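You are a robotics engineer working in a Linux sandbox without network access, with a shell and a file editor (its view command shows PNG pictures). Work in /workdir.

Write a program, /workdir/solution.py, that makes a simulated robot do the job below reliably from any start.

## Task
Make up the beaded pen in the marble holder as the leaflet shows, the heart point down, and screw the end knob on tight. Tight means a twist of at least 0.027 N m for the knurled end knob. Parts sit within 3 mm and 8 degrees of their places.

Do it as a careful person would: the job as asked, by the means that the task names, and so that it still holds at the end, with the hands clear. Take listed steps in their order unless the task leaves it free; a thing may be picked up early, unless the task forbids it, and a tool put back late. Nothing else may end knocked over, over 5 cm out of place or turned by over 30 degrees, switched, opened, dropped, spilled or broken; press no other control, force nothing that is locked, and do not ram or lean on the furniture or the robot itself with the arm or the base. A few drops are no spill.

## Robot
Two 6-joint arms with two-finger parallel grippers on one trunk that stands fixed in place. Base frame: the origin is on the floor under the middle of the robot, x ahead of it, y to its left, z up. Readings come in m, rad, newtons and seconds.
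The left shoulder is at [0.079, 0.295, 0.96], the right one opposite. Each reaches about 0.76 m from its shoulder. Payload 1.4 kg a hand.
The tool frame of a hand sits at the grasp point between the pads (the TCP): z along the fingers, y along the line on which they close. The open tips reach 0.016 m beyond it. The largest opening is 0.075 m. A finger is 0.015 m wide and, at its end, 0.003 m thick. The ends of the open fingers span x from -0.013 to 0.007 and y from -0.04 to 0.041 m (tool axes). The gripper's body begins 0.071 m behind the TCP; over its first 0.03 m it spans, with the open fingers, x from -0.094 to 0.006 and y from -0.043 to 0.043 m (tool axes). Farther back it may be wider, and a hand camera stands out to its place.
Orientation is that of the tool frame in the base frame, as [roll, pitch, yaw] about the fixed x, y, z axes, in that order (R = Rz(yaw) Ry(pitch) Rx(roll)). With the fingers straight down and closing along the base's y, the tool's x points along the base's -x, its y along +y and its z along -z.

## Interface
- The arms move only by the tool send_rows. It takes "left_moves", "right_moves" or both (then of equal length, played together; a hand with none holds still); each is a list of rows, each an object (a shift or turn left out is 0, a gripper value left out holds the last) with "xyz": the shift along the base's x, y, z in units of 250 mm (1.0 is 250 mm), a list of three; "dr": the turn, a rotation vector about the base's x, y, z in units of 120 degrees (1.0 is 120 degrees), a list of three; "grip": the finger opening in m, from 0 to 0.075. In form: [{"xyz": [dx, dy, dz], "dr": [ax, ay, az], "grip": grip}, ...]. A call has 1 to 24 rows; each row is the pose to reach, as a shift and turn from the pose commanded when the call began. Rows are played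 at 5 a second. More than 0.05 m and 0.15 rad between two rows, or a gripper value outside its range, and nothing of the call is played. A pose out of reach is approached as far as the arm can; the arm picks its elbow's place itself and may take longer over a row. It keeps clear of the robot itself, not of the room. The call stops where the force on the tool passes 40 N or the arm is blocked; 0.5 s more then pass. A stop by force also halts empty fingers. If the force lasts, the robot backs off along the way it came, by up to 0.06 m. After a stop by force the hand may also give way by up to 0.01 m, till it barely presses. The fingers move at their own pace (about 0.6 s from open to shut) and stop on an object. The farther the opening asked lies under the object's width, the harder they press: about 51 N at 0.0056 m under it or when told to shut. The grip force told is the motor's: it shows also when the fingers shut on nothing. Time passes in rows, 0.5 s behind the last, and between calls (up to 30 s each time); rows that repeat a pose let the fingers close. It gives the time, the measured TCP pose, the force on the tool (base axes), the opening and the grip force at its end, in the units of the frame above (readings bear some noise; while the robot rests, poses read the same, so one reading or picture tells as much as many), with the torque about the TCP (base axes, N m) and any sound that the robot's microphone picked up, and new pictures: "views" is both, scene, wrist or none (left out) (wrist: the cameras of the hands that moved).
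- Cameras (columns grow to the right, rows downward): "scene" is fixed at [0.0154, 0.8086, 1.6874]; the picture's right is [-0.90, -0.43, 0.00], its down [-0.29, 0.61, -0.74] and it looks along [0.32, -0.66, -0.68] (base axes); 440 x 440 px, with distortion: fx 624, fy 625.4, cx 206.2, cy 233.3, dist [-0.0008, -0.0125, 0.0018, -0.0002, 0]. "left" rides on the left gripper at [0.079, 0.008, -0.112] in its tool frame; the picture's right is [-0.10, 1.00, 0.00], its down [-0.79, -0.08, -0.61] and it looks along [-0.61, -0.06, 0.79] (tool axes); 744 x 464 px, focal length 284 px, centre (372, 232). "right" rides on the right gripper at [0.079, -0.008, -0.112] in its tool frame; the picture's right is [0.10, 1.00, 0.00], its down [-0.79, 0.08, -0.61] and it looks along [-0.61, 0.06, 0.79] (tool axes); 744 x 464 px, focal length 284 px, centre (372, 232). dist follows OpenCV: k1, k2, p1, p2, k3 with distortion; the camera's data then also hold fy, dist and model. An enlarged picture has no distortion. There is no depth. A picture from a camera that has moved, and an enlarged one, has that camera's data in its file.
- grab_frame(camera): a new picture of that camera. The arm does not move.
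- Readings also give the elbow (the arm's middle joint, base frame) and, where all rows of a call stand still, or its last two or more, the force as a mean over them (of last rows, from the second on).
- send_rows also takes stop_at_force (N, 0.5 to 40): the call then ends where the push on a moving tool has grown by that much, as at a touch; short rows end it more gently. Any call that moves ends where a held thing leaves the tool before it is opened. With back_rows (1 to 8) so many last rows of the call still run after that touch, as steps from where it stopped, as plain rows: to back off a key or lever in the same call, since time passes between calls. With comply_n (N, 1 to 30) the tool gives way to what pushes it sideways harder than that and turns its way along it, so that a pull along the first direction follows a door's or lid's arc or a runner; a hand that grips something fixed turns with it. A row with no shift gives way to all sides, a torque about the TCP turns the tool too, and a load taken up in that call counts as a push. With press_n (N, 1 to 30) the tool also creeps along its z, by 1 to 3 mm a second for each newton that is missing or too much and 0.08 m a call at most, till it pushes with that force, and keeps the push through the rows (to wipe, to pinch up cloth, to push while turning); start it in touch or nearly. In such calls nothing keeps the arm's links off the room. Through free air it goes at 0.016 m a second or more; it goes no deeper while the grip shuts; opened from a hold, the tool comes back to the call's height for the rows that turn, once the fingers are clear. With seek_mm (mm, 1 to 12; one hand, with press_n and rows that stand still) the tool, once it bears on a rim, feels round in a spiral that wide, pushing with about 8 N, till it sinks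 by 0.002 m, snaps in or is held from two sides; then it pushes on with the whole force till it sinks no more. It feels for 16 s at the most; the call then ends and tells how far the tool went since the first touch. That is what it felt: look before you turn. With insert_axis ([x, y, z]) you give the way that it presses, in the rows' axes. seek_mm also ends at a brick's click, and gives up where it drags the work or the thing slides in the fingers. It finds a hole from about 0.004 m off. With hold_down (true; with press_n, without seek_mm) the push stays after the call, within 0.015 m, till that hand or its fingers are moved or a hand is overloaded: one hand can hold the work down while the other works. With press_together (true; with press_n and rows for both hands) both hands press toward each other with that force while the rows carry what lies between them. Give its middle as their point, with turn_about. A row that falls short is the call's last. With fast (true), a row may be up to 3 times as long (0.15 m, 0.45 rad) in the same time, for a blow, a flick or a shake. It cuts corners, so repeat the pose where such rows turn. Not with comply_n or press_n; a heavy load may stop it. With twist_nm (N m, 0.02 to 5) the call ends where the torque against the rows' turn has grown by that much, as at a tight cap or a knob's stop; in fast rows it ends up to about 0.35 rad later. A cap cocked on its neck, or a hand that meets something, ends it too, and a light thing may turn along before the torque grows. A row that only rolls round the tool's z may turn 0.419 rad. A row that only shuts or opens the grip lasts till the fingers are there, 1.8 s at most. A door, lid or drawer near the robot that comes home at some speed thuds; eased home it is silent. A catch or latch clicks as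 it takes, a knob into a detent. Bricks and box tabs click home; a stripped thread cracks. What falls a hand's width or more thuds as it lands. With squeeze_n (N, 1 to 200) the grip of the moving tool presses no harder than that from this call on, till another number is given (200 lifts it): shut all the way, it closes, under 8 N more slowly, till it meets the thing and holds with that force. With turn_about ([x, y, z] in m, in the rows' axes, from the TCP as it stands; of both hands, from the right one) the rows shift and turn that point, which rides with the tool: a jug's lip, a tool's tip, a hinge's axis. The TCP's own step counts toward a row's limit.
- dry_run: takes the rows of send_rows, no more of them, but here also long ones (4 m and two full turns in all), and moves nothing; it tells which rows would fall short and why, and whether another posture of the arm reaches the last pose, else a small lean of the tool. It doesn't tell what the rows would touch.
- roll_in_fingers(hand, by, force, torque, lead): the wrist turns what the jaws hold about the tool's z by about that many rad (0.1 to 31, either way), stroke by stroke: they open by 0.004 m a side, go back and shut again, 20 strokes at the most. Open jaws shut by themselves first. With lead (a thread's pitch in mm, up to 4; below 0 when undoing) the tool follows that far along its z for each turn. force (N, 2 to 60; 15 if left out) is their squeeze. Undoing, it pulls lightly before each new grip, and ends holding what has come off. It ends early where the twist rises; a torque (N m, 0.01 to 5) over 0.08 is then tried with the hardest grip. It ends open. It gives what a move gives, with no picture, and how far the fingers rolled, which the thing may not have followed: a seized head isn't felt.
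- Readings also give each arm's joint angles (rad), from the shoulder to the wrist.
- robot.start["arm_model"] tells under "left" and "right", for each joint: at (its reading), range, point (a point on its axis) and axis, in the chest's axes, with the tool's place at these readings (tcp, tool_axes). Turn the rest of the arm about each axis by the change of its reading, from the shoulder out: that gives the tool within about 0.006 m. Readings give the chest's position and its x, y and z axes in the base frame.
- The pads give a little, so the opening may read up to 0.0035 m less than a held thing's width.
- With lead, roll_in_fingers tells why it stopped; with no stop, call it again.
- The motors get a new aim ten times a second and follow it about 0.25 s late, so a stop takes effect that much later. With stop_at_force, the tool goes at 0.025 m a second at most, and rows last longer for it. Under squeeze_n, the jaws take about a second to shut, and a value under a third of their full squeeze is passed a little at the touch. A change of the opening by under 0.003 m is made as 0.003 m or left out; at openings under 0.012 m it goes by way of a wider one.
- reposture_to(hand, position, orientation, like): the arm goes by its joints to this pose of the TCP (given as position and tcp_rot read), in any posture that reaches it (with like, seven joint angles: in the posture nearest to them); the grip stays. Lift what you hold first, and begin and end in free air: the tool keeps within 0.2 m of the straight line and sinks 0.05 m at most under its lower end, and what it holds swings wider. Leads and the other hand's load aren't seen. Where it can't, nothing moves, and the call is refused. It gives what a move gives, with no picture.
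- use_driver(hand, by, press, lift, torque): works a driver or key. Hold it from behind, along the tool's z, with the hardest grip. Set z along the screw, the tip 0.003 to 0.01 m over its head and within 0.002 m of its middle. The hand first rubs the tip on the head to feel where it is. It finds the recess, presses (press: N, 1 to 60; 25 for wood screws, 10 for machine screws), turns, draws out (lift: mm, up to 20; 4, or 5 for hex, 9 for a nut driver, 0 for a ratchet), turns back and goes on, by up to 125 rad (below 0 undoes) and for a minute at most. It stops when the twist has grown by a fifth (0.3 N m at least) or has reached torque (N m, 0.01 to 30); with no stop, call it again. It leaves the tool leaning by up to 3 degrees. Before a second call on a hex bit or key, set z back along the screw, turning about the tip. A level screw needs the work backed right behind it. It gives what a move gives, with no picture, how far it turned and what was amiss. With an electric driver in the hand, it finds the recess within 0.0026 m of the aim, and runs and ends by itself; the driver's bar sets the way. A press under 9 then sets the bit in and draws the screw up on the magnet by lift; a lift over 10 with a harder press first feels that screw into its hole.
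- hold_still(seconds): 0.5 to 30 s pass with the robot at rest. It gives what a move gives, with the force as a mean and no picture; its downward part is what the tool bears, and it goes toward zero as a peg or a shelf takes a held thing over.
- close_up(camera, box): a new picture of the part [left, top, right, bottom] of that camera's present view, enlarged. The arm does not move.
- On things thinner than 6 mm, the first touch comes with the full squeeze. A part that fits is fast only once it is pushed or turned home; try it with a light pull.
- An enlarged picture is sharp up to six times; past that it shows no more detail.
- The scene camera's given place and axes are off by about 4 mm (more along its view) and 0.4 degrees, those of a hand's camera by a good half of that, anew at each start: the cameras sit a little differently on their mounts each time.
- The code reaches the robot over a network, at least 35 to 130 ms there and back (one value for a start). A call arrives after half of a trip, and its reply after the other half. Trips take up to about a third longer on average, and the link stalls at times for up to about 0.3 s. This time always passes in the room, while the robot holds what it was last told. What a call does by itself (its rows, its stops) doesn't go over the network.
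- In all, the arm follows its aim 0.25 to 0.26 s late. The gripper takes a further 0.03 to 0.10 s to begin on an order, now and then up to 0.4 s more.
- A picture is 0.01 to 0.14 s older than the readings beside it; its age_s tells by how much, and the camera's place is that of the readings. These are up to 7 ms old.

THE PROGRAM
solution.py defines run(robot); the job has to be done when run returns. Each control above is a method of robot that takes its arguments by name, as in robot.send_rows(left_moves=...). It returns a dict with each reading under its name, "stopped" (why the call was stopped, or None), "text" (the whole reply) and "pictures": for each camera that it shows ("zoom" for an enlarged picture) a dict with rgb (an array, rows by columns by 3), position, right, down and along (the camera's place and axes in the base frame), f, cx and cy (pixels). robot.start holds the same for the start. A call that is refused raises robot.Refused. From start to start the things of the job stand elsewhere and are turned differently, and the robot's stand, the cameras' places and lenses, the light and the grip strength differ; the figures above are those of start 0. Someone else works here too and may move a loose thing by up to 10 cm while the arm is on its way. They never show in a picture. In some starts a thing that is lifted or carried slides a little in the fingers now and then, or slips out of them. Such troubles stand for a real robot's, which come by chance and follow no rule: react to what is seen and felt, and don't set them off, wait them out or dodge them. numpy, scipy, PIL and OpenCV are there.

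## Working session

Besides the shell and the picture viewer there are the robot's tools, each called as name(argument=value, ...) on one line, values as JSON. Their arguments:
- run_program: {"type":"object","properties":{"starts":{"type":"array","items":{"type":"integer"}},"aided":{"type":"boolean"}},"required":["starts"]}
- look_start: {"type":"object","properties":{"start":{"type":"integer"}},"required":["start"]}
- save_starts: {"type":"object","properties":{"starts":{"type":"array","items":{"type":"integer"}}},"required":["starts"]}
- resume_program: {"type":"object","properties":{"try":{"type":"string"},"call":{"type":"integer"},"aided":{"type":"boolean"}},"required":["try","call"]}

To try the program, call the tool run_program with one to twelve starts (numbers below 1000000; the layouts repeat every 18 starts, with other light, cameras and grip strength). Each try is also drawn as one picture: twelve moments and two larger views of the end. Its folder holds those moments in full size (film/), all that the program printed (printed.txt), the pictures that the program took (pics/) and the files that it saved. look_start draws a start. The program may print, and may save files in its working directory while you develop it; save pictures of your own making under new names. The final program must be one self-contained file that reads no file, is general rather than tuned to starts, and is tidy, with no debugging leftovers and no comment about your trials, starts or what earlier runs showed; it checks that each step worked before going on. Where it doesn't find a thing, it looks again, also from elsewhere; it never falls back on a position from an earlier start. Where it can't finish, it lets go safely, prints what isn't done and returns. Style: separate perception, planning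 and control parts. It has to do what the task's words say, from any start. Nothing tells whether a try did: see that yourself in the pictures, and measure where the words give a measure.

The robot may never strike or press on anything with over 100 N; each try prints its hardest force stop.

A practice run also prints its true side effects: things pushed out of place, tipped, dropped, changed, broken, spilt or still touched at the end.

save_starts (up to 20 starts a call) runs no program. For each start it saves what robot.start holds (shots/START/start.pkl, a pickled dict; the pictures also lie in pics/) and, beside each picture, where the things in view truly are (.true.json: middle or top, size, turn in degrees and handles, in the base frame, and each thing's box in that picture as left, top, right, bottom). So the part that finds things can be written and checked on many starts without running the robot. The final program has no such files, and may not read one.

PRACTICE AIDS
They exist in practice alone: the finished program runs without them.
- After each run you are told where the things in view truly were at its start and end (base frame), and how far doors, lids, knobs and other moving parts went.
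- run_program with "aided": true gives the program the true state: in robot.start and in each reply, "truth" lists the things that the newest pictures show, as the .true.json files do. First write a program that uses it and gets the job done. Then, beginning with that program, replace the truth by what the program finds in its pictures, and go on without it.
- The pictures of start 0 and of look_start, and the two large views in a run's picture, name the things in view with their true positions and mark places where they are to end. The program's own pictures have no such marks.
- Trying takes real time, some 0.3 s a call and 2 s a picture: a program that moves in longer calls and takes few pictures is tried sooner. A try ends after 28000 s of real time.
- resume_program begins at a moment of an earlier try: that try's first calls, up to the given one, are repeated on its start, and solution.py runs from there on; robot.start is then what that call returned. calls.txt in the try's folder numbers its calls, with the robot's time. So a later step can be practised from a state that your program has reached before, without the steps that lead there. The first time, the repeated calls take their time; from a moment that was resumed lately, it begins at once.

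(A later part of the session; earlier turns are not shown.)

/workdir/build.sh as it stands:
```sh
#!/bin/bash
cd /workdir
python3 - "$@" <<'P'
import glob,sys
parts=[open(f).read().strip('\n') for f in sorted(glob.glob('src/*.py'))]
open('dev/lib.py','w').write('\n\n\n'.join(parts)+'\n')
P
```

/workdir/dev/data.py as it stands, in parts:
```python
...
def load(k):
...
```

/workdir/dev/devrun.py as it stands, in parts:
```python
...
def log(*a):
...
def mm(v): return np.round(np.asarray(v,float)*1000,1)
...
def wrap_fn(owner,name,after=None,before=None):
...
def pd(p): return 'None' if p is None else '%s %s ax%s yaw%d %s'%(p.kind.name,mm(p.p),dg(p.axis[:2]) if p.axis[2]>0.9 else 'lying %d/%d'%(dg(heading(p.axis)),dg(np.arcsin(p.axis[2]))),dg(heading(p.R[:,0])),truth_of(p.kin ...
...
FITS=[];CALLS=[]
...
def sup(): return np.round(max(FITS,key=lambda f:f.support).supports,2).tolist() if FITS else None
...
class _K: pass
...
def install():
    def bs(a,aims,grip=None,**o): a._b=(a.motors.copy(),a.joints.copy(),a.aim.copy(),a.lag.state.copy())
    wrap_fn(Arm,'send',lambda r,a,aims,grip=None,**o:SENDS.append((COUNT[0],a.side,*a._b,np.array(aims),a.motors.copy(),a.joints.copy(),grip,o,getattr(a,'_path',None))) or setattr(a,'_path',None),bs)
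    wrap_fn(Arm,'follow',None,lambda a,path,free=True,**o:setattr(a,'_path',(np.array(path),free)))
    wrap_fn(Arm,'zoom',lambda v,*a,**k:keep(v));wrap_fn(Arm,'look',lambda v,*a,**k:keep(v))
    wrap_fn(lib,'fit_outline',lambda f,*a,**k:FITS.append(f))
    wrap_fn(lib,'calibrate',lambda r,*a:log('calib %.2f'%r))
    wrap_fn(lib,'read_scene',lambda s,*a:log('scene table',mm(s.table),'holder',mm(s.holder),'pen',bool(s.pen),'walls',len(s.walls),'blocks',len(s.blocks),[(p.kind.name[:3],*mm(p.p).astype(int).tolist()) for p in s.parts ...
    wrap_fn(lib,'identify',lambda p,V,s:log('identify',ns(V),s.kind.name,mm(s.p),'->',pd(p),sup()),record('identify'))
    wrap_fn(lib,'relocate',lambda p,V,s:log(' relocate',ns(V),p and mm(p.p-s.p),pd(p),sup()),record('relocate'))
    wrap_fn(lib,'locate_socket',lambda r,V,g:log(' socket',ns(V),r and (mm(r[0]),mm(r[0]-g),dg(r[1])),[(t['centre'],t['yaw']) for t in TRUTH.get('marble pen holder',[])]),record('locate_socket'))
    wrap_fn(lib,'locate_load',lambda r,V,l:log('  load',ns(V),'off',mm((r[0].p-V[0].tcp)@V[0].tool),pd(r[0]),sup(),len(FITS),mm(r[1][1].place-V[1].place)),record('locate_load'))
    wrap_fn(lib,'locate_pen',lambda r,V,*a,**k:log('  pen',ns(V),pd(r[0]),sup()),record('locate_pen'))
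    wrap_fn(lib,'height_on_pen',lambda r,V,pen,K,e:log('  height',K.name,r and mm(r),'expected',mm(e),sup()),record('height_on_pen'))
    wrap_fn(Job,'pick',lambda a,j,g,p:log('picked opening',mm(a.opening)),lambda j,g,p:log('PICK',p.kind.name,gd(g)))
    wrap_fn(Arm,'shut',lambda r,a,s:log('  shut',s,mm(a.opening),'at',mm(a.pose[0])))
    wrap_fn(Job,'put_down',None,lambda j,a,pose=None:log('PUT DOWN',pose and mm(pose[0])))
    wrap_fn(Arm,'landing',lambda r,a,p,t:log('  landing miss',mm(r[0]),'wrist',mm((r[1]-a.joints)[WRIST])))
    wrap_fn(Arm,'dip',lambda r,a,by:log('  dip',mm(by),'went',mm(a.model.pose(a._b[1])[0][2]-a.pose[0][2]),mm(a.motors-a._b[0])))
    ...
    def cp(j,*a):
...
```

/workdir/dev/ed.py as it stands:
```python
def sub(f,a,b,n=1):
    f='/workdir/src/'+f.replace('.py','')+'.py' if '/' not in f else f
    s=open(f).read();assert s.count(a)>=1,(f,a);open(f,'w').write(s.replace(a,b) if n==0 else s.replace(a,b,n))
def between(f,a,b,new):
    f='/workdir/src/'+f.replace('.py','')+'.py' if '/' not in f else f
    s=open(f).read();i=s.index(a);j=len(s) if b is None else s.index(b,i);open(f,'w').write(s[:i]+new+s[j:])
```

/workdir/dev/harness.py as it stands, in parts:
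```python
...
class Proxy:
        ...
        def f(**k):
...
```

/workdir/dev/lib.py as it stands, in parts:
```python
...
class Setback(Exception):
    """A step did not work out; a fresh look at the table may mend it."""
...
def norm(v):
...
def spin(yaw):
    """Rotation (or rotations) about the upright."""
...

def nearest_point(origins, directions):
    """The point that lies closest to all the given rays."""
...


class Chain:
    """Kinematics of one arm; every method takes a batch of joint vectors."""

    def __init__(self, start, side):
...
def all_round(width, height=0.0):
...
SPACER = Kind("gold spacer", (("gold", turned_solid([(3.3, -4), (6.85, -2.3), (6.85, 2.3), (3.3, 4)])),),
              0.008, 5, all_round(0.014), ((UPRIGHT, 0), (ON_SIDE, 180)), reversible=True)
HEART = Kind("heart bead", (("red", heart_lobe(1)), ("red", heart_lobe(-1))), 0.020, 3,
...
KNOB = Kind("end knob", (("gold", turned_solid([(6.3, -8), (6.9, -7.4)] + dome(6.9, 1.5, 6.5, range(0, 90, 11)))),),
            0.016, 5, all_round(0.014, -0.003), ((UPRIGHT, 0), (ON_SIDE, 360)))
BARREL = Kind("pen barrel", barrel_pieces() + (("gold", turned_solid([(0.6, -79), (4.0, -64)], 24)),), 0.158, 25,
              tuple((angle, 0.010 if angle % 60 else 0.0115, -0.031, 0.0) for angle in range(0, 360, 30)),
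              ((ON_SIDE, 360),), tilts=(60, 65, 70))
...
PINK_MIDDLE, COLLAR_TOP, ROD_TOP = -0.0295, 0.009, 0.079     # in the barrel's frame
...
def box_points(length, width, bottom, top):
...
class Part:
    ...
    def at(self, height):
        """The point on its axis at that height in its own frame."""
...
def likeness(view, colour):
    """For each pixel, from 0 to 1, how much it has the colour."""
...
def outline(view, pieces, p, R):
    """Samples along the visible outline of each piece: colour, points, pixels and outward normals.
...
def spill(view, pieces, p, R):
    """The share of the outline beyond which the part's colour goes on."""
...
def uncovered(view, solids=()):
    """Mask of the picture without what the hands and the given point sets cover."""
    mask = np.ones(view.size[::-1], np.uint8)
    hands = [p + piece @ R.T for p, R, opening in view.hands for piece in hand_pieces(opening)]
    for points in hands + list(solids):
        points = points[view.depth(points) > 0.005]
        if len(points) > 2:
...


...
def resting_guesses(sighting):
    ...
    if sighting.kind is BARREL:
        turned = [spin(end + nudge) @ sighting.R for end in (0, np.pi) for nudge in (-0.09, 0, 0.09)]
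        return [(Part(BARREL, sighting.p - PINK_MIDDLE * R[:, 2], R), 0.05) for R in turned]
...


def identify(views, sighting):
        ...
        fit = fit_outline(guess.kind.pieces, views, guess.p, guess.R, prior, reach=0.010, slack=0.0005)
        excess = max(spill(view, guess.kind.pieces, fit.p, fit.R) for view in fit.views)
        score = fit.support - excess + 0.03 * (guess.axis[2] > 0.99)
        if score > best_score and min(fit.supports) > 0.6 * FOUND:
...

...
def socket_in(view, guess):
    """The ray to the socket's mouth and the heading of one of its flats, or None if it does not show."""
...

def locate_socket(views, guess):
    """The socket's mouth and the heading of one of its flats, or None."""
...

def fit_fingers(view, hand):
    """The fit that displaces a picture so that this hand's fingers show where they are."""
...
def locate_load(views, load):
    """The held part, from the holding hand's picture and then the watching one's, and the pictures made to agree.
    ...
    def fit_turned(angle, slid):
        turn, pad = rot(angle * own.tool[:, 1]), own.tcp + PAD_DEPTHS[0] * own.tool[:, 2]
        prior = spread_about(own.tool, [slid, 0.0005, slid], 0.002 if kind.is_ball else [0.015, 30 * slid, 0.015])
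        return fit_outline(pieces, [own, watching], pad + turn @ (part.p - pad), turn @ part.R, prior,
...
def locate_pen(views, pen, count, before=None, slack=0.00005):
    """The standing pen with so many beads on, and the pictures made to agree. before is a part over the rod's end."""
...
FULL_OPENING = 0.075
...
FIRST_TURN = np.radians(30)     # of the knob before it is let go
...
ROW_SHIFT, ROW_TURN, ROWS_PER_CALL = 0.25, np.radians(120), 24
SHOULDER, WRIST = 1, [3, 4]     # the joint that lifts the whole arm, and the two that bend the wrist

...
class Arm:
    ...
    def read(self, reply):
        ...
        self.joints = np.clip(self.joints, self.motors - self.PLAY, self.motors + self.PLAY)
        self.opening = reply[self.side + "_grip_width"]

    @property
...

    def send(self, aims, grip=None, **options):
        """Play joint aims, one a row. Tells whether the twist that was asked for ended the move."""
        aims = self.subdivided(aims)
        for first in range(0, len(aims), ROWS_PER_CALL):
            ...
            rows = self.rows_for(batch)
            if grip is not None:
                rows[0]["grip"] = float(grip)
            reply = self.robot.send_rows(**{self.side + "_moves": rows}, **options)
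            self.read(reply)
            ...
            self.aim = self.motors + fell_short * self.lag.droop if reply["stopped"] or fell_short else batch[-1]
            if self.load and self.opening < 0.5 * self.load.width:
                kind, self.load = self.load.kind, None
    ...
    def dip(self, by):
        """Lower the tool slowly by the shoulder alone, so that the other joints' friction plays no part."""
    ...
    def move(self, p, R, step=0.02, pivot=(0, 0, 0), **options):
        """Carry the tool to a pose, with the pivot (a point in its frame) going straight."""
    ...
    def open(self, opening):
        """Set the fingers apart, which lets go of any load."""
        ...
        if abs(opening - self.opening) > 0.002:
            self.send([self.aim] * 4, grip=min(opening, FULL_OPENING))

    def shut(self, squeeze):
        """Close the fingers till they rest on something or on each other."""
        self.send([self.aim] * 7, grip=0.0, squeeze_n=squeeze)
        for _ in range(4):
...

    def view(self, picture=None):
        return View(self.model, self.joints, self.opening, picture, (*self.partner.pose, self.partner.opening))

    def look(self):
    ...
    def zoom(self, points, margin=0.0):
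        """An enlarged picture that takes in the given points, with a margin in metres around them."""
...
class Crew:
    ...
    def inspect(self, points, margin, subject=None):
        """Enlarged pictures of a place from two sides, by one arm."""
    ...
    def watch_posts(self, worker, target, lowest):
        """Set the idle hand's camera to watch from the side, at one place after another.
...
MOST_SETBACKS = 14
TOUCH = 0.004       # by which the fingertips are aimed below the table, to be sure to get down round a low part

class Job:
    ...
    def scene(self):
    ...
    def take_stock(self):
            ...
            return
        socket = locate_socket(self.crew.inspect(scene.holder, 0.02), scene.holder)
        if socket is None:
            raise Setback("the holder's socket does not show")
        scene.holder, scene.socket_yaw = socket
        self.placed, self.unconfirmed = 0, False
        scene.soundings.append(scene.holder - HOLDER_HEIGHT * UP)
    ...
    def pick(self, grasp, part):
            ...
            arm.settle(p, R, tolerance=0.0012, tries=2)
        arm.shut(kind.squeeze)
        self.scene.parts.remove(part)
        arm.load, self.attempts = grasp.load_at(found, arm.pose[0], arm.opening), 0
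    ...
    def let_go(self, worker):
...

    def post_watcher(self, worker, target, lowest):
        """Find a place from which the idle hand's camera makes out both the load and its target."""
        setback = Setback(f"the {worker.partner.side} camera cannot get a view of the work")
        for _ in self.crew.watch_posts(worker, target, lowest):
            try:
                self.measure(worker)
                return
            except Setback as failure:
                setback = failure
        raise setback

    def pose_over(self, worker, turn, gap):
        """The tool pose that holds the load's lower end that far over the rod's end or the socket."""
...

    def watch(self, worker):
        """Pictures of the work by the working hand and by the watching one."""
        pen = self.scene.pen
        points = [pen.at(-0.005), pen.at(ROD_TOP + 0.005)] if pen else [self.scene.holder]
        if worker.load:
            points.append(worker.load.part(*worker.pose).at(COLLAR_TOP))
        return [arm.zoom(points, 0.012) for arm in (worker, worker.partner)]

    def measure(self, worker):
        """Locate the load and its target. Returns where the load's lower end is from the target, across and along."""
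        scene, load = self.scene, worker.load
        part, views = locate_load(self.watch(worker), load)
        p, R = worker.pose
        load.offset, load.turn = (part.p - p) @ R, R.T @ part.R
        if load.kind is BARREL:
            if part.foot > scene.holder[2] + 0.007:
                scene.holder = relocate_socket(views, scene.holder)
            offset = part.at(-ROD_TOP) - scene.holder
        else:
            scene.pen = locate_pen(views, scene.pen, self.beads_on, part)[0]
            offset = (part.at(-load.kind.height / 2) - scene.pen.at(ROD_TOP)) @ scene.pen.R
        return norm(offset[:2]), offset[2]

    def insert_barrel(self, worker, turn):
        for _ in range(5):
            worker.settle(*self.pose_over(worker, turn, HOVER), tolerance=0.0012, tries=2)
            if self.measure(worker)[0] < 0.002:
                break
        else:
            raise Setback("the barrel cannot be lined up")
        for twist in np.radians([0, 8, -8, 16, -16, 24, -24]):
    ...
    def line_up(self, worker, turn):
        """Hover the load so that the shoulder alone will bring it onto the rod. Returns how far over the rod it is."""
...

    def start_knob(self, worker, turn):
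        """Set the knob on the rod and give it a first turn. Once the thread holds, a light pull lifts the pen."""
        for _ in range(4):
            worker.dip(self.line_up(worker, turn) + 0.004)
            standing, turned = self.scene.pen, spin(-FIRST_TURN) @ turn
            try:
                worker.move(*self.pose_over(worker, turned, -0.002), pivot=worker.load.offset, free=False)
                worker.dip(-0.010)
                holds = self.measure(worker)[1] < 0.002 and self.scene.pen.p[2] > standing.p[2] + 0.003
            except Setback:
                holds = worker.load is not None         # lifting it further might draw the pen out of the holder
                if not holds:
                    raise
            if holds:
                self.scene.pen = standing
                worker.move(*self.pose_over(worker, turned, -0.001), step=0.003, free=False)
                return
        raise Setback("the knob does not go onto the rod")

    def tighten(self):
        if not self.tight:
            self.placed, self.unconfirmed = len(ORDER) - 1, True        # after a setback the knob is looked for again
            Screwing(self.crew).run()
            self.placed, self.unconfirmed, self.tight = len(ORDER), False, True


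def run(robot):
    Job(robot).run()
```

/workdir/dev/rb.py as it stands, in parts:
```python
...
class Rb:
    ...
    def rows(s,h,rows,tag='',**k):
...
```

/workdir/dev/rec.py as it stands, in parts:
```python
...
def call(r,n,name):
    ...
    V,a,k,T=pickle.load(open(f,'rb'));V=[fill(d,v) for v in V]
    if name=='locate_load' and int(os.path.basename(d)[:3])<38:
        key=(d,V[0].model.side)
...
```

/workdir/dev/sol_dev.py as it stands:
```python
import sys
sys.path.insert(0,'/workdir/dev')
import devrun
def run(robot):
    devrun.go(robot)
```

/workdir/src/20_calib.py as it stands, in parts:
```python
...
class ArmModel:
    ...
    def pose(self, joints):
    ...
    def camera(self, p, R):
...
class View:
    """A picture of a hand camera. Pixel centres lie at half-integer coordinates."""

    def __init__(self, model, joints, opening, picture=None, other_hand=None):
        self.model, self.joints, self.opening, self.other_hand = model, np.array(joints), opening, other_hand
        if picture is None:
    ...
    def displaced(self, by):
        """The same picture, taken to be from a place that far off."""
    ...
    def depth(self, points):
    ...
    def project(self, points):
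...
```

```bash
cd /workdir/dev; export OMP_NUM_THREADS=1; python3 t3.py 32.0:265 32.1:215 32.5:192 32.2:204 32.4:437 32.5:153 | cut -c1-120
```

```text
32.0:265 heart bead [410.5 261.  898.1] ax[ 6.8 -0.9] yaw-10 T-off [ 5.5  3.  -7.9] yaw 169.0 tilt 2 [ 0.5 -0.1  9.2] | 
32.1:215 heart bead [518.9 102.3 901.9] ax[ 4.6 -1.4] yaw-20 T-off [ 2.9  3.3 -6.1] yaw 160.0 tilt 1 [ 1.3 -0.3  9.6] | 
32.5:192 heart bead [558.9 134.6 918.4] ax[-2.7  0.7] yaw70 T-off [ 3.9 -0.4 -8.6] yaw 70.0 tilt 2 [ 4.  -0.1 15.1] | pe
32.2:204 heart bead [603.6  71.3 939.2] ax[ 3.5 -0.2] yaw-20 T-off [-4.4 -1.7 -7.8] yaw -20.0 tilt 4 [ 0.8 -0.   7.9] | 
32.4:437 end knob [418.2 157.5 943.3] ax[12.6 -3.5] yaw20 T-off [ 6.2  3.5 -1.7] yaw -23.0 tilt 1 [ 1.6  0.  11.7] | pen
32.5:153 gold spacer [559.2 132.4 913.1] ax[-3.5  0.6] yaw10 T-off [ 2.2  0.4 -8.9] yaw 168.0 tilt 11 [ 3.  -0.3 13.4] |
```

View /workdir/a.png

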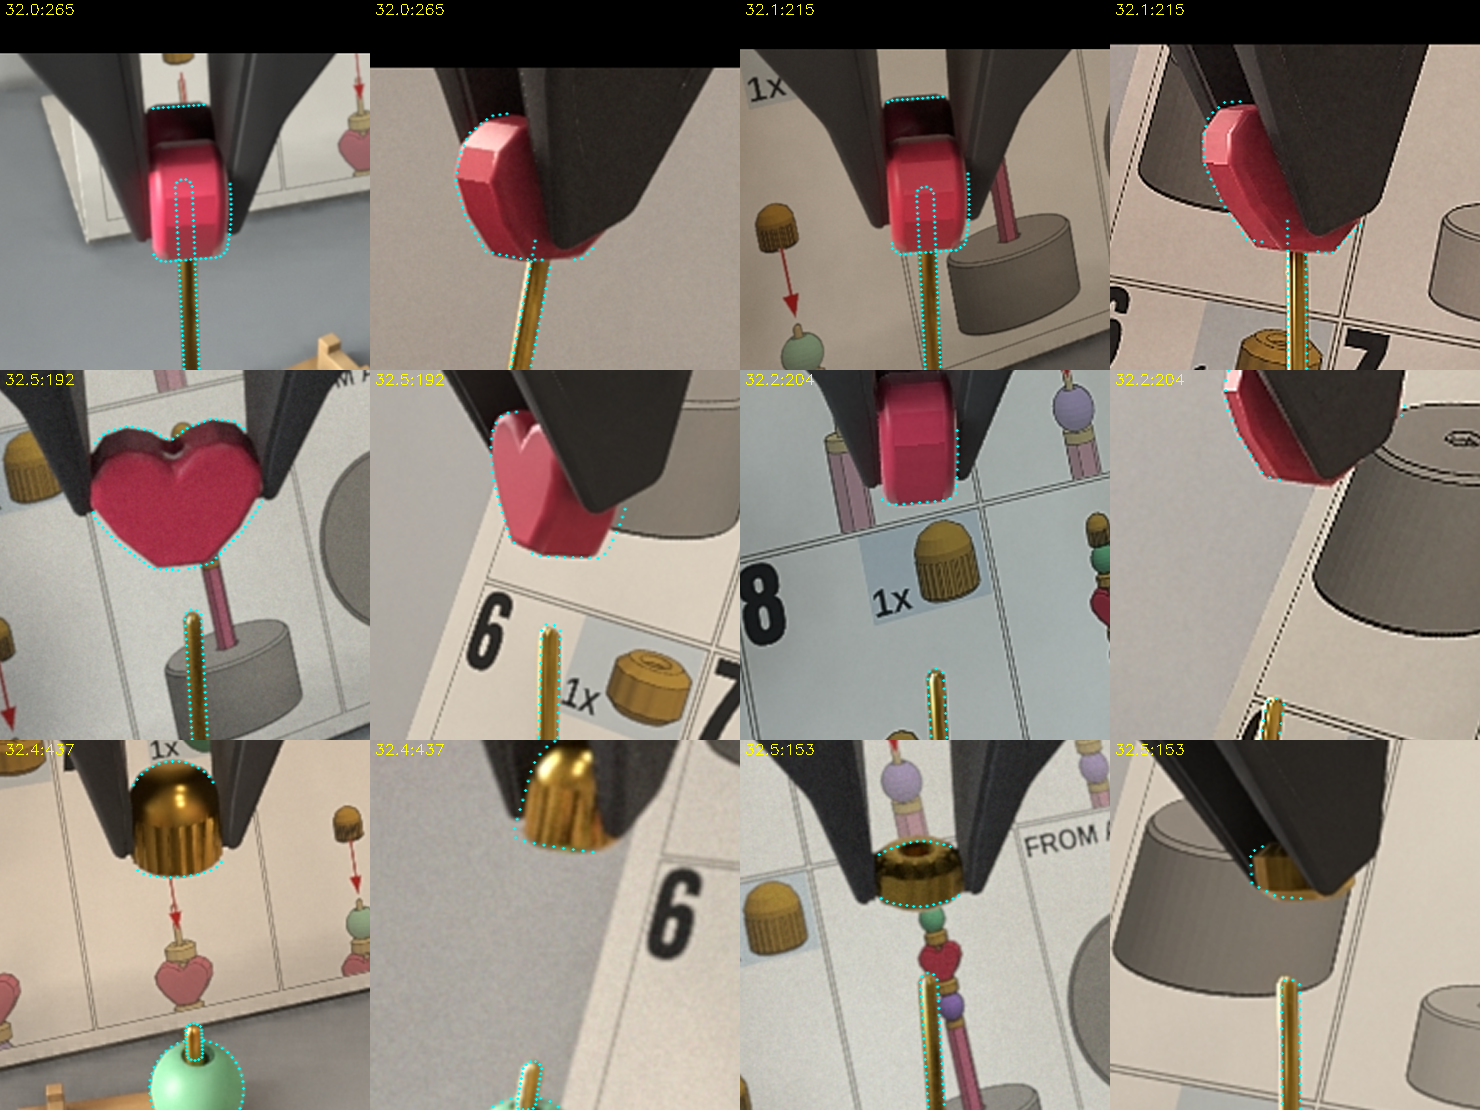

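```bash
cd /workdir/dev; export OMP_NUM_THREADS=1; cat > t8.py <<'E'
from rec import *
ims=[]
for s in sys.argv[1:]:
    r,n=s.split(':');n=int(n)
    V,a,k,T=call(r,n,'locate_load');l=a[0]
    p,W=locate_load(V,l);v=W[1]
    c=v.project(p.p);sc=v.f/v.depth(p.p);h=0.016*sc;z=370/(2*h)
    M=np.array([[z,0,185-z*(c[0]-.5)],[0,z,185-z*(c[1]-.5)]])
    for src in (v.rgb[...,::-1],cv2.cvtColor((likeness(v,l.kind.colour)*255).astype(np.uint8),cv2.COLOR_GRAY2BGR)):
        im=cv2.warpAffine(src,M,(370,370),flags=cv2.INTER_CUBIC)
        for _,X,u,nn in outline(v,p.kind.pieces,p.p,p.R):
            for x in (u-.5)@M[:,:2].T+M[:,2]: cv2.circle(im,tuple(np.round(x*16).astype(int)),20,(255,0,0),-1,cv2.LINE_AA,4)
        im=up(im);cv2.putText(im,s+' %.1f'%(sc/1000),(4,14),0,0.5,(0,255,255));ims.append(im)
while len(ims)%4: ims.append(ims[0]*0)
cv2.imwrite('/workdir/a.png',np.vstack([np.hstack(ims[i:i+4]) for i in range(0,len(ims),4)]))
E
python3 t8.py 32.4:437 32.5:153 32.0:299 32.2:336 32.5:311 32.2:269
```

```text
(no output)
```

View /workdir/a.png

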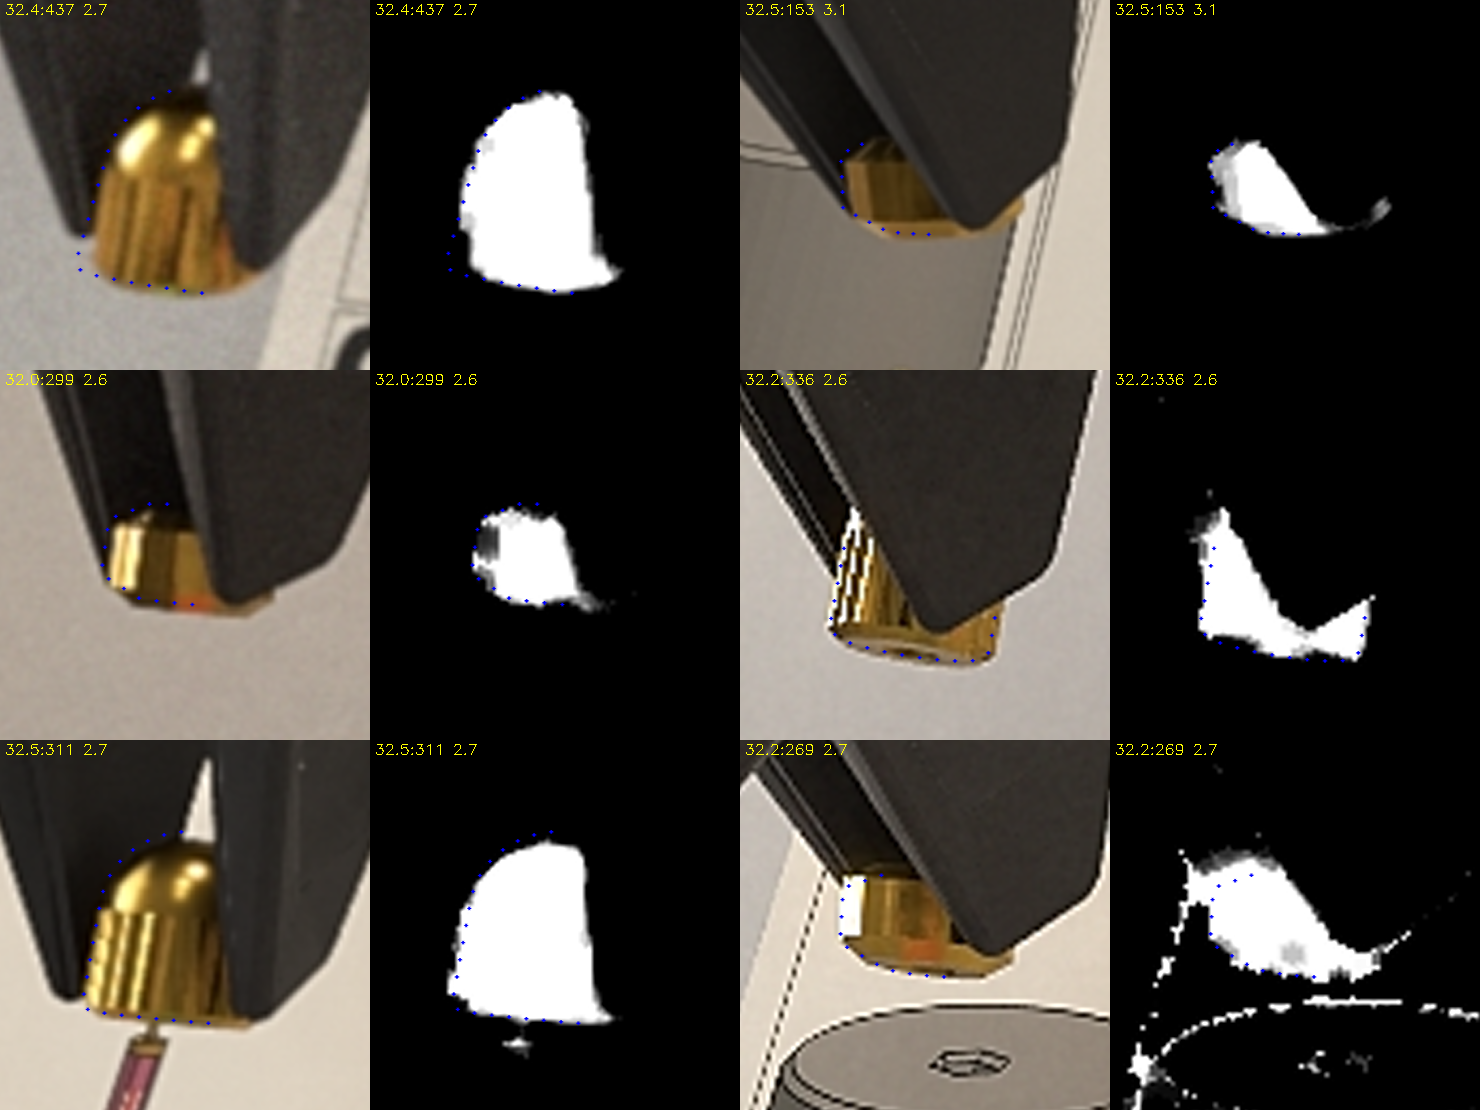

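```bash
cd /workdir; for d in runs/032_*; do echo $d; grep -A3 "PICK" $d/log.txt | grep -E "PICK|shut" | cut -c1-90 | paste - - | awk '{print $3,$4,$5,$8,$9,$10,$11,$12,$13,$14,$15,$16,$17,$18,$19,$20}' ; done 2>/dev/null | head -70; cat dev/sol_probe.py; cat runs/037_start8/printed.txt | head -50
```

```text
runs/032_start0
pen barrel l tilt-24 lean 29 hold 65 w10 o22 gz-2.1 c1.30 [63] shut 25 9.6
purple bead l tilt 35 lean 0 hold 35 w16 o28 gz12 c0.14 [104] shut 3
gold spacer l tilt 29 lean 0 hold 29 w14 o26 gz15.2 c0.25 [146] shut 5
heart bead l tilt 25 lean 0 hold 25 w11 o23 gz10 c0.19 [252] shut 3
gold spacer l tilt 25 lean 0 hold 25 w14 o26 gz14.5 c0.18 [292] shut 5
green bead l tilt 25 lean 0 hold 25 w16 o28 gz12 c0.08 [334] shut 3
end knob l tilt 9 lean 0 hold 9 w14 o26 gz10.8 c0.36 [367] shut 5
runs/032_start1
pen barrel l tilt-24 lean 0 hold 65 w11.5 o24 gz-3.1 c0.49 [69] shut 25 11.1
purple bead r tilt 40 lean 0 hold 40 w16 o28 gz12 c0.33 [109] shut 3
gold spacer l tilt 25 lean 0 hold 24 w14 o26 gz14.5 c0.15 [157] shut 5
heart bead l tilt 25 lean 0 hold 25 w11 o23 gz10 c0.16 [199] shut 3
gold spacer r tilt 45 lean 0 hold 45 w14 o26 gz15.2 c1.41 [243] shut 5
green bead l tilt 29 lean 0 hold 29 w16 o28 gz12 c0.09 [292] shut 3
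end knob r tilt 45 lean 0 hold 45 w14 o26 gz12.4 c0.50 [327] shut 5
runs/032_start2
pen barrel l tilt-24 lean 29 hold 65 w10 o22 gz-2.1 c0.59 [79] shut 25 9.9
purple bead l tilt 35 lean 0 hold 35 w16 o28 gz12 c0.14 [122] shut 3
gold spacer l tilt 40 lean 0 hold 40 w14 o26 gz15.2 c0.28 [160] shut 5
heart bead l tilt 40 lean 0 hold 40 w11 o23 gz10 c0.23 [198] shut 3
gold spacer l tilt 40 lean 0 hold 40 w14 o26 gz15.2 c0.27 [262] shut 5
green bead l tilt 40 lean 0 hold 40 w16 o28 gz12 c0.17 [295] shut 3
end knob l tilt 40 lean 0 hold 40 w14 o26 gz12.2 c0.33 [329] shut 5
runs/032_start4
pen barrel l tilt-24 lean 29 hold 65 w10 o22 gz-2.1 c0.95 [60] shut 25 0.9
pen barrel l tilt-24 lean 29 hold 65 w10 o22 gz-2.1 c0.96 [115] shut 25 9.3
purple bead l tilt 25 lean 0 hold 25 w16 o28 gz12 c0.09 [158] shut 3
gold spacer l tilt 34 lean 0 hold 34 w14 o26 gz15.2 c0.28 [271] shut 5
heart bead r tilt 40 lean 0 hold 39 w11 o23 gz10 c0.38 [311] shut 3
gold spacer r tilt 40 lean 0 hold 40 w14 o26 gz15.2 c0.39 [349] shut 5
green bead l tilt 25 lean 0 hold 25 w16 o28 gz12 c0.08 [389] shut 3
end knob l tilt 29 lean 0 hold 29 w14 o26 gz11.2 c0.22 [430] shut 5
runs/032_start5
pen barrel l tilt-24 lean 29 hold 65 w10 o22 gz-2.1 c0.61 [65] shut 25 9.7
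purple bead l tilt 29 lean 0 hold 29 w16 o28 gz12 c0.10 [99] shut 3
gold spacer l tilt 29 lean 0 hold 29 w14 o26 gz15.2 c0.18 [140] shut 5
heart bead l tilt 29 lean 0 hold 29 w26 o38 gz13 c0.64 [182] shut 3
gold spacer l tilt 29 lean 0 hold 29 w14 o26 gz15.2 c0.20 [220] shut 5
green bead l tilt 45 lean 0 hold 45 w16 o28 gz12 c0.27 [271] shut 3
end knob l tilt 29 lean 0 hold 29 w14 o26 gz11.2 c0.23 [304] shut 5
runs/032_start6
pen barrel l lean 0 hold 59 w11.5 o24 gz-5.5 c0.59 [108] shut 25 11.0 at
purple bead l tilt 35 lean 0 hold 35 w16 o28 gz12 c0.21 [147] shut 3
gold spacer r tilt 50 lean 0 hold 50 w14 o26 gz15.2 c0.81 [185] shut 5
heart bead l tilt 35 lean 0 hold 35 w11 o23 gz10 c0.19 [233] shut 3
gold spacer l tilt 35 lean 0 hold 35 w14 o26 gz15.2 c0.28 [272] shut 5
green bead l tilt 35 lean 0 hold 35 w16 o28 gz12 c0.17 [325] shut 3
end knob l tilt 34 lean 0 hold 34 w14 o26 gz11.3 c0.33 [367] shut 5
runs/032_start7
pen barrel l tilt-19 lean 29 hold 70 w10 o22 gz-0.6 c0.74 [70] shut 25 9.7
pen barrel l tilt 0 lean 0 hold-90 w11.5 o24 gz12.5 c0.19    
runs/032_start8
pen barrel l tilt-24 lean 29 hold 65 w10 o22 gz-2.1 c0.68 [67] shut 25 9.8
purple bead l tilt 35 lean 0 hold 35 w16 o28 gz12 c0.20 [108] shut 3
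purple bead l tilt -8 lean-14 hold 70 w16 o22 gz13.8 c1.86 [318] shut 3 13.3
import sys
sys.path.insert(0,'/workdir/dev')
import pickle,cv2,numpy as np
def run(robot):
    def shot():
        r=robot.close_up(camera='left',box=[300,170,460,270])
        t=[x for x in r.get('truth',[]) if x['name']=='purple bead'][0]
        return [round(1000*x) for x in t['centre']],t['tilt']
    side=np.array([np.sin(0.26),np.cos(0.26),0]);at=0;y0=robot.start['left_position'][1]
    out=open('o.txt','w')
    for k in range(36):
        mode=k%3;want=(0.0035 if k%2==0 else -0.0035)
        r=robot.send_rows(left_moves=[{'xyz':list(side*(want-at)/0.25)}]*3);at=want
        g,sq=[(0.013,3),(0.013,200),(0.012,6)][mode]
        r=robot.send_rows(left_moves=[{'grip':g}]+[{}]*6,squeeze_n=sq)
        w0=r['left_grip_width'];r=robot.send_rows(left_moves=[{}]*2)
        s=shot();w=r['left_grip_width']
        o=robot.send_rows(left_moves=[{'grip':0.028}]+[{}]*4)
        print(mode,round(1000*(r['left_position'][1]-y0),1),w0,w,r['left_gripper_force'],s,shot(),o['left_grip_width'],file=out,flush=True)
```

```bash
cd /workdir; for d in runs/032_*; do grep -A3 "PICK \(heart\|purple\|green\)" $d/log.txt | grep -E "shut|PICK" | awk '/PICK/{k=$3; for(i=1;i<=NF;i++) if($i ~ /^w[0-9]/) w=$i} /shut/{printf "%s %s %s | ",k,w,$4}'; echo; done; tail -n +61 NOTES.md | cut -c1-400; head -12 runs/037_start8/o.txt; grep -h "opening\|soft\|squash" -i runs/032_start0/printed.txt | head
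```

```text
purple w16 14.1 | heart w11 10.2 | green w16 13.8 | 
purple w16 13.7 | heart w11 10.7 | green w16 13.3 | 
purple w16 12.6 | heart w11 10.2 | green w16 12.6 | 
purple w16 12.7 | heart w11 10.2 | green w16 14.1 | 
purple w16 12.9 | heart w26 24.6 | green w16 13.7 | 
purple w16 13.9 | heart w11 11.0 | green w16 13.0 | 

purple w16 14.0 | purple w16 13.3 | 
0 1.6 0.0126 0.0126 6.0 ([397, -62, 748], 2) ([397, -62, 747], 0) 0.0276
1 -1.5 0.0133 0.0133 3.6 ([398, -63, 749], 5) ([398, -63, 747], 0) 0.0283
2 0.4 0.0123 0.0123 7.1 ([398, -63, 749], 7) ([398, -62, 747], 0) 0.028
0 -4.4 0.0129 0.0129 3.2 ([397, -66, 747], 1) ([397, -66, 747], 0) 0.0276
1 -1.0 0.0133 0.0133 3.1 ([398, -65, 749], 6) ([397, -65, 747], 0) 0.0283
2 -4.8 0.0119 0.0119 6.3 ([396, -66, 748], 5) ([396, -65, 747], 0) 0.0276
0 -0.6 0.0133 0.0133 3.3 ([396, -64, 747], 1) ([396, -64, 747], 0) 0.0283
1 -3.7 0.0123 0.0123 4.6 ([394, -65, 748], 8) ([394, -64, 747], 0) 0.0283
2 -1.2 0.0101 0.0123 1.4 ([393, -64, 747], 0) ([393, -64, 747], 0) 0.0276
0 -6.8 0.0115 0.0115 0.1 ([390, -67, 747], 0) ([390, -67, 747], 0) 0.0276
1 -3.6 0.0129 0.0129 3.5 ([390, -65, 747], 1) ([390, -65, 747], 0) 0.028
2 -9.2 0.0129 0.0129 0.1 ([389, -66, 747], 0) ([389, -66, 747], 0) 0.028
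```

```bash
cd /workdir/dev; export OMP_NUM_THREADS=1; cat > /tmp/e4.py <<'E'
from ed import *
# geometry
between('10_geometry','def nearest_point(','class Chain','''def nearest_point(origins, directions, guess):
    """The point that lies closest to all the given rays; the guess settles what they leave open."""
    across = np.eye(3) - directions[:, :, None] * directions[:, None, :]
    return guess + np.linalg.solve(across.sum(0) + 0.003 * np.eye(3), np.einsum("nij,nj->i", across, origins - guess))


''')
between('35_locate','def locate_socket(','def fit_fingers(','''def locate_socket(views, guess, fewest):
    """The socket's mouth and the heading of one of its flats. It has to show in so many of the pictures."""
    seen = [(view.place, *found) for view in views if (found := socket_in(view, guess))]
    if len(seen) < fewest:
        raise Setback("the holder's socket does not show")
    places, rays, yaws = map(np.array, zip(*seen))
    return nearest_point(places, rays, guess), np.angle(np.exp(6j * yaws).sum()) / 6


''')
sub('60_job','''        socket = locate_socket(self.crew.inspect(scene.holder, 0.02), scene.holder)
        if socket is None:
            raise Setback("the holder's socket does not show")
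        scene.holder, scene.socket_yaw = socket
''','''        scene.holder, scene.socket_yaw = locate_socket(self.crew.inspect(scene.holder, 0.02), scene.holder, fewest=2)
''')
between('60_job','    def watch(self','    def insert_barrel(','''    def watch(self, worker):
        """Pictures of the work by the working hand and by the watching one."""
        pen = self.scene.pen
        points = [pen.at(-0.005), pen.at(ROD_TOP + 0.005)] if pen else [self.scene.holder]
        if worker.load:
            points.append(worker.load.part(*worker.pose).at(COLLAR_TOP))
        return [arm.zoom(points, 0.012) for arm in (worker, worker.partner)]

    def measure(self, worker):
        """Locate the load and its target. Returns where the load's lower end is from the target, across and along."""
        scene, load, (p, R) = self.scene, worker.load, worker.pose
        whole = close = self.watch(worker)
        if load.kind is not BARREL:
            close = [arm.zoom(load.part(p, R).points, 0.014) for arm in (worker, worker.partner)]
        part, close = locate_load(close, load)
        load.offset, load.turn = (part.p - p) @ R, R.T @ part.R
        views = [view.displaced(fitted.place - view.place) for view, fitted in zip(whole, close)]
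        if load.kind is BARREL:
            if part.foot > scene.holder[2] + 0.007:
                mouth = locate_socket(views, scene.holder, fewest=1)[0]
                if norm(mouth - scene.holder) > 0.010:
                    raise Setback("the holder is not where it stood")
                scene.holder = mouth
            offset = part.at(-ROD_TOP) - scene.holder
        else:
            scene.pen = locate_pen(views, scene.pen, self.beads_on, part)[0]
            offset = (part.at(-load.kind.height / 2) - scene.pen.at(ROD_TOP)) @ scene.pen.R
        return norm(offset[:2]), offset[2]

''')
between('60_job','    def post_watcher(','    def pose_over(','''    def post_watcher(self, worker, target, lowest):
        """Find a place from which the idle hand's camera makes out both the load and its target."""
        reason = "it cannot get near"
        for _ in self.crew.watch_posts(worker, target, lowest):
            try:
                self.measure(worker)
                return
            except Setback as setback:
                reason = setback
        raise Setback(f"the {worker.partner.side} camera has no view of the work: {reason}")

''')
between('60_job','    def start_knob(','    def tighten(','''    def start_knob(self, worker, turn):
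        """Set the knob on the rod and give it a first turn."""
        for _ in range(4):
            along, standing = self.line_up(worker, turn), self.scene.pen
            try:
                worker.dip(along + 0.004)
                if self.thread_holds(worker, standing):
                    self.scene.pen = standing
                    worker.move(*self.pose_over(worker, spin(-FIRST_TURN) @ turn, -0.001), step=0.002,
                                pivot=worker.load.offset, free=False)
                    return
            except Setback:
                if worker.load:         # taking the knob away might draw the pen out of the holder
                    self.let_go(worker)
                raise
        raise Setback("the knob does not go onto the rod")

    def thread_holds(self, worker, standing):
        """Pull lightly at the knob: either it comes away, or it lifts the pen a little."""
        for lift in (0.010, 0.005, 0.005):
            worker.dip(-lift)
            if self.measure(worker)[1] > 0.003:
                return False
            if self.scene.pen.p[2] > standing.p[2] + 0.003:
                return True
        raise Setback("it does not show whether the knob holds")

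''')
# closing
sub('50_control','''        self.opening = reply[self.side + "_grip_width"]
''','''        self.opening, self.grip_force = reply[self.side + "_grip_width"], reply[self.side + "_gripper_force"]
''')
sub('50_control','''    def send(self, aims, grip=None, **options):
        """Play joint aims, one a row. Tells whether the twist that was asked for ended the move."""
''','''    def send(self, aims, grips=(), **options):
        """Play joint aims and finger openings, one a row. Tells whether the twist that was asked for ended the move."""
''')
sub('50_control','''            if grip is not None:
                rows[0]["grip"] = float(grip)
''','''            for row, grip in zip(rows, grips[first:]):
                row["grip"] = float(grip)
''')
sub('50_control','if self.load and self.opening < 0.5 * self.load.width:','if self.load and (self.opening < 0.5 * self.load.width or self.grip_force < LEAST_GRIP):')
sub('50_control','grip=min(opening, FULL_OPENING))','[min(opening, FULL_OPENING)])')
sub('50_control','self.send([self.aim] * 7, grip=0.0, squeeze_n=squeeze)','self.send([self.aim] * 7, [0.0], squeeze_n=squeeze)')
sub('50_control','''    def view(self, picture=None):
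        return View(self.model, self.joints, self.opening, picture, (*self.partner.pose, self.partner.opening))
''','''    def pinch(self, opening):
        """Close the fingers to an opening in small steps, which is gentler on a soft part than shutting them."""
        steps = np.arange(opening, self.opening - 0.002, 0.0031)[::-1]
        self.send([self.aim] * (len(steps) + 4), steps, squeeze_n=200)

    def view(self, picture=None):
        view = View(self.model, self.joints, self.opening, picture, (*self.partner.pose, self.partner.opening))
        view.loads = [arm.load.part(*arm.pose) for arm in (self, self.partner) if arm.load]
        return view
''')
sub('50_control','''SHOULDER, WRIST =''','''LEAST_GRIP = 0.8                # N; with less, there is nothing between the fingers
SHOULDER, WRIST =''')
sub('20_calib','''    """A picture of a hand camera. Pixel centres lie at half-integer coordinates."""
''','''    """A picture of a hand camera. Pixel centres lie at half-integer coordinates."""

    loads = ()      # the parts that the hands held
''')
sub('32_survey','''    """Mask of the picture without what the hands and the given point sets cover."""''','''    """Mask of the picture without what the hands, their loads and the given point sets cover."""''')
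sub('32_survey','''    for points in hands + list(solids):
''','''    loads = [(part.points[:, None] + box_points(0.012, 0.012, -0.006, 0.006)).reshape(-1, 3) for part in view.loads]
    for points in hands + loads + list(solids):
''')
sub('60_job','''        arm.shut(kind.squeeze)
''','''        if kind.is_ball:
            arm.pinch(grasp.load.width - PINCH)
        else:
            arm.shut(kind.squeeze)
''')
sub('60_job','''TOUCH = 0.004 ''','''PINCH = 0.003       # by which the fingers close on a round bead, which is soft
TOUCH = 0.004 ''')
sub('15_shapes','0.008, 5, all_round(0.014)','0.008, 9, all_round(0.014)')
sub('15_shapes','0.016, 5, all_round(0.014, -0.003)','0.016, 9, all_round(0.014, -0.003)')
sub('35_locate','for nudge in (-0.09, 0, 0.09)]','for nudge in np.linspace(-0.1, 0.1, 5)]')
sub('35_locate','''        excess = max(spill(view, guess.kind.pieces, fit.p, fit.R) for view in fit.views)
''','''        excess = max(spill(view, guess.kind.pieces, fit.p, fit.R) for view in fit.views) * (guess.kind is not BARREL)
''')
sub('35_locate','[0.015, 30 * slid, 0.015]','[0.015, 20 * slid, 0.015]')
sub('/workdir/dev/devrun.py','''    def bs(a,aims,grip=None,**o)''','''    def bs(a,aims,grip=(),**o)''')
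sub('/workdir/dev/devrun.py',"lambda r,V,g:log(' socket'","lambda r,V,g,**k:log(' socket'")
sub('/workdir/dev/devrun.py',"""    wrap_fn(Job,'put_down',""","""    wrap_fn(Arm,'pinch',lambda r,a,s:log('  pinch',mm(a.opening),a.grip_force,'at',mm(a.pose[0])))
    wrap_fn(lib,'mend_mount',None,lambda m,V:log('mount',m.side,[(mm((f.views[0].place-v.place)@v.axes),round(f.support,2)) for v in V for f in [fit_fingers(v,v.hands[0])]]))
    wrap_fn(Job,'put_down',""")
sub('/workdir/dev/devrun.py',"""pd(r[0]),sup(),len(FITS),""","""pd(r[0]),'F%.2f'%FITS[0].support,np.round([f for f in FITS if f.p is r[0].p][0].supports,2).tolist(),len(FITS),""")
E
PYTHONPATH=. python3 /tmp/e4.py; cd ..; ./build.sh; cd dev; python3 -c "import lib"; grep -n "squeeze" ../src/*.py | cut -c1-150; cat p1.py
```

```text
../src/15_shapes.py:43:    squeeze: float          # N
../src/50_control.py:177:    def shut(self, squeeze):
../src/50_control.py:179:        self.send([self.aim] * 7, [0.0], squeeze_n=squeeze)
../src/50_control.py:189:        self.send([self.aim] * (len(steps) + 4), steps, squeeze_n=200)
../src/57_screw.py:38:    def stroke(self, R, squeeze, **options):
../src/57_screw.py:43:        arm.shut(squeeze)
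../src/57_screw.py:74:            self.stroke(self.first, KNOB.squeeze)
../src/60_job.py:160:            arm.shut(kind.squeeze)
from o1 import *
KN={'purple bead':PURPLE,'gold spacer':SPACER,'heart bead':HEART,'green bead':GREEN,'knurled end knob':KNOB,'pen barrel':BARREL}
def scene_of(k):
    f=f'/workdir/cache/scene{k}.pkl';M,V,W,T,cloud,off=calv(k)
    if not os.path.exists(f):
        s=read_scene(V,find_leaflets(cloud));s.parts=[(p.kind.name,p.p,p.R) for p in s.parts];pickle.dump(s,open(f,'wb'))
    s=pickle.load(open(f,'rb'));s.parts=[]
    h=[t for t in T if t['name']=='marble pen holder'][0];s.socket_yaw=np.radians(h['yaw']);off=off.copy();off[2]=s.table-0.74
    for t in T:
        if t['name'] in KN:
            K=KN[t['name']];y,ti=np.radians([t['yaw'],t['tilt']])
            R=spin(y+np.pi*(K is BARREL))@rot([0,ti,0]) if ti>0.1 else spin(y) if K is HEART else np.eye(3)
            if K.is_ball and R[2,2]<0: R=lying_along(-R[:,2])
            s.parts.append(Part(K,np.array(t['centre'])+off,R,True))
    return M,s
def desc(g):
    R=g.load.picked_with;u=g.load.turn[:,2]
    return '%s yaw%4d tilt%3d lean%3d hold%3d w%4.1f o%2d gz%.1f c%.2f'%(g.planner.model.side[0],np.degrees(heading(np.cross(R[:,1],UP))),np.degrees(np.arctan2(-R[2,0],-R[2,2])),np.degrees(np.arcsin(R[2,1])),np.degrees(np.arctan2(-u[0],-u[2])),g.load.width*1000,g.opening*1000,g.load.offset[2]*1000,g.cost)
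if __name__=='__main__':
  for k in map(int,sys.argv[1:]):
    M,s=scene_of(k);P=[Planner(m) for m in M.values()];print('---',k,flush=True)
    for n,K in enumerate((BARREL,)+BEADS+(KNOB,)):
        part=[p for p in s.parts if p.kind is K][0];t0=time.time();F=FetchPlan(P,s,max(n-1,0))
        try:
            g,pose=F.best(part,True);oa=[o for p,o in F.arms if p is g.planner][0]
            c,A=plan_delivery(g.planner,s,g.load,max(n-1,0),oa);R=A@g.load.turn.T
            if K is BARREL or pose or g.cost>1 or '-v' in os.environ.get('V',''): print('  %-12s'%K.name,desc(g),'| STAGE %s'%(pose[0]*1000).round() if pose else '| goal yaw%4d c%.2f'%(np.degrees(heading(np.cross(R[:,1],UP))),c),'%.1fs'%(time.time()-t0))
        except Setback as e: print('  ',e)
        s.parts.remove(part);s.soundings.append(np.r_[part.p[:2],s.table])
        if K is BARREL: s.pen=Part(BARREL,s.holder+(ROD_TOP-SOCKET_DEPTH)*UP)
    knob=Part(KNOB,s.pen.at(0.084))
    if 0:print('  strokes',[(round(b[0],2),np.degrees(b[1]).round(),len(b[2])*10-10) if b[1] else None for b in(plan_strokes(p,s,knob,o) for p,o in F.arms)])
```

```bash
cd /workdir; cp dev/sol_dev.py solution.py
cd dev; export OMP_NUM_THREADS=1; (nohup python3 p1.py 0 1 2 3 4 5 6 7 8 9 10 11 12 13 14 15 16 17 > /tmp/p1.txt 2>&1 &)
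```

```text
(no output)
```

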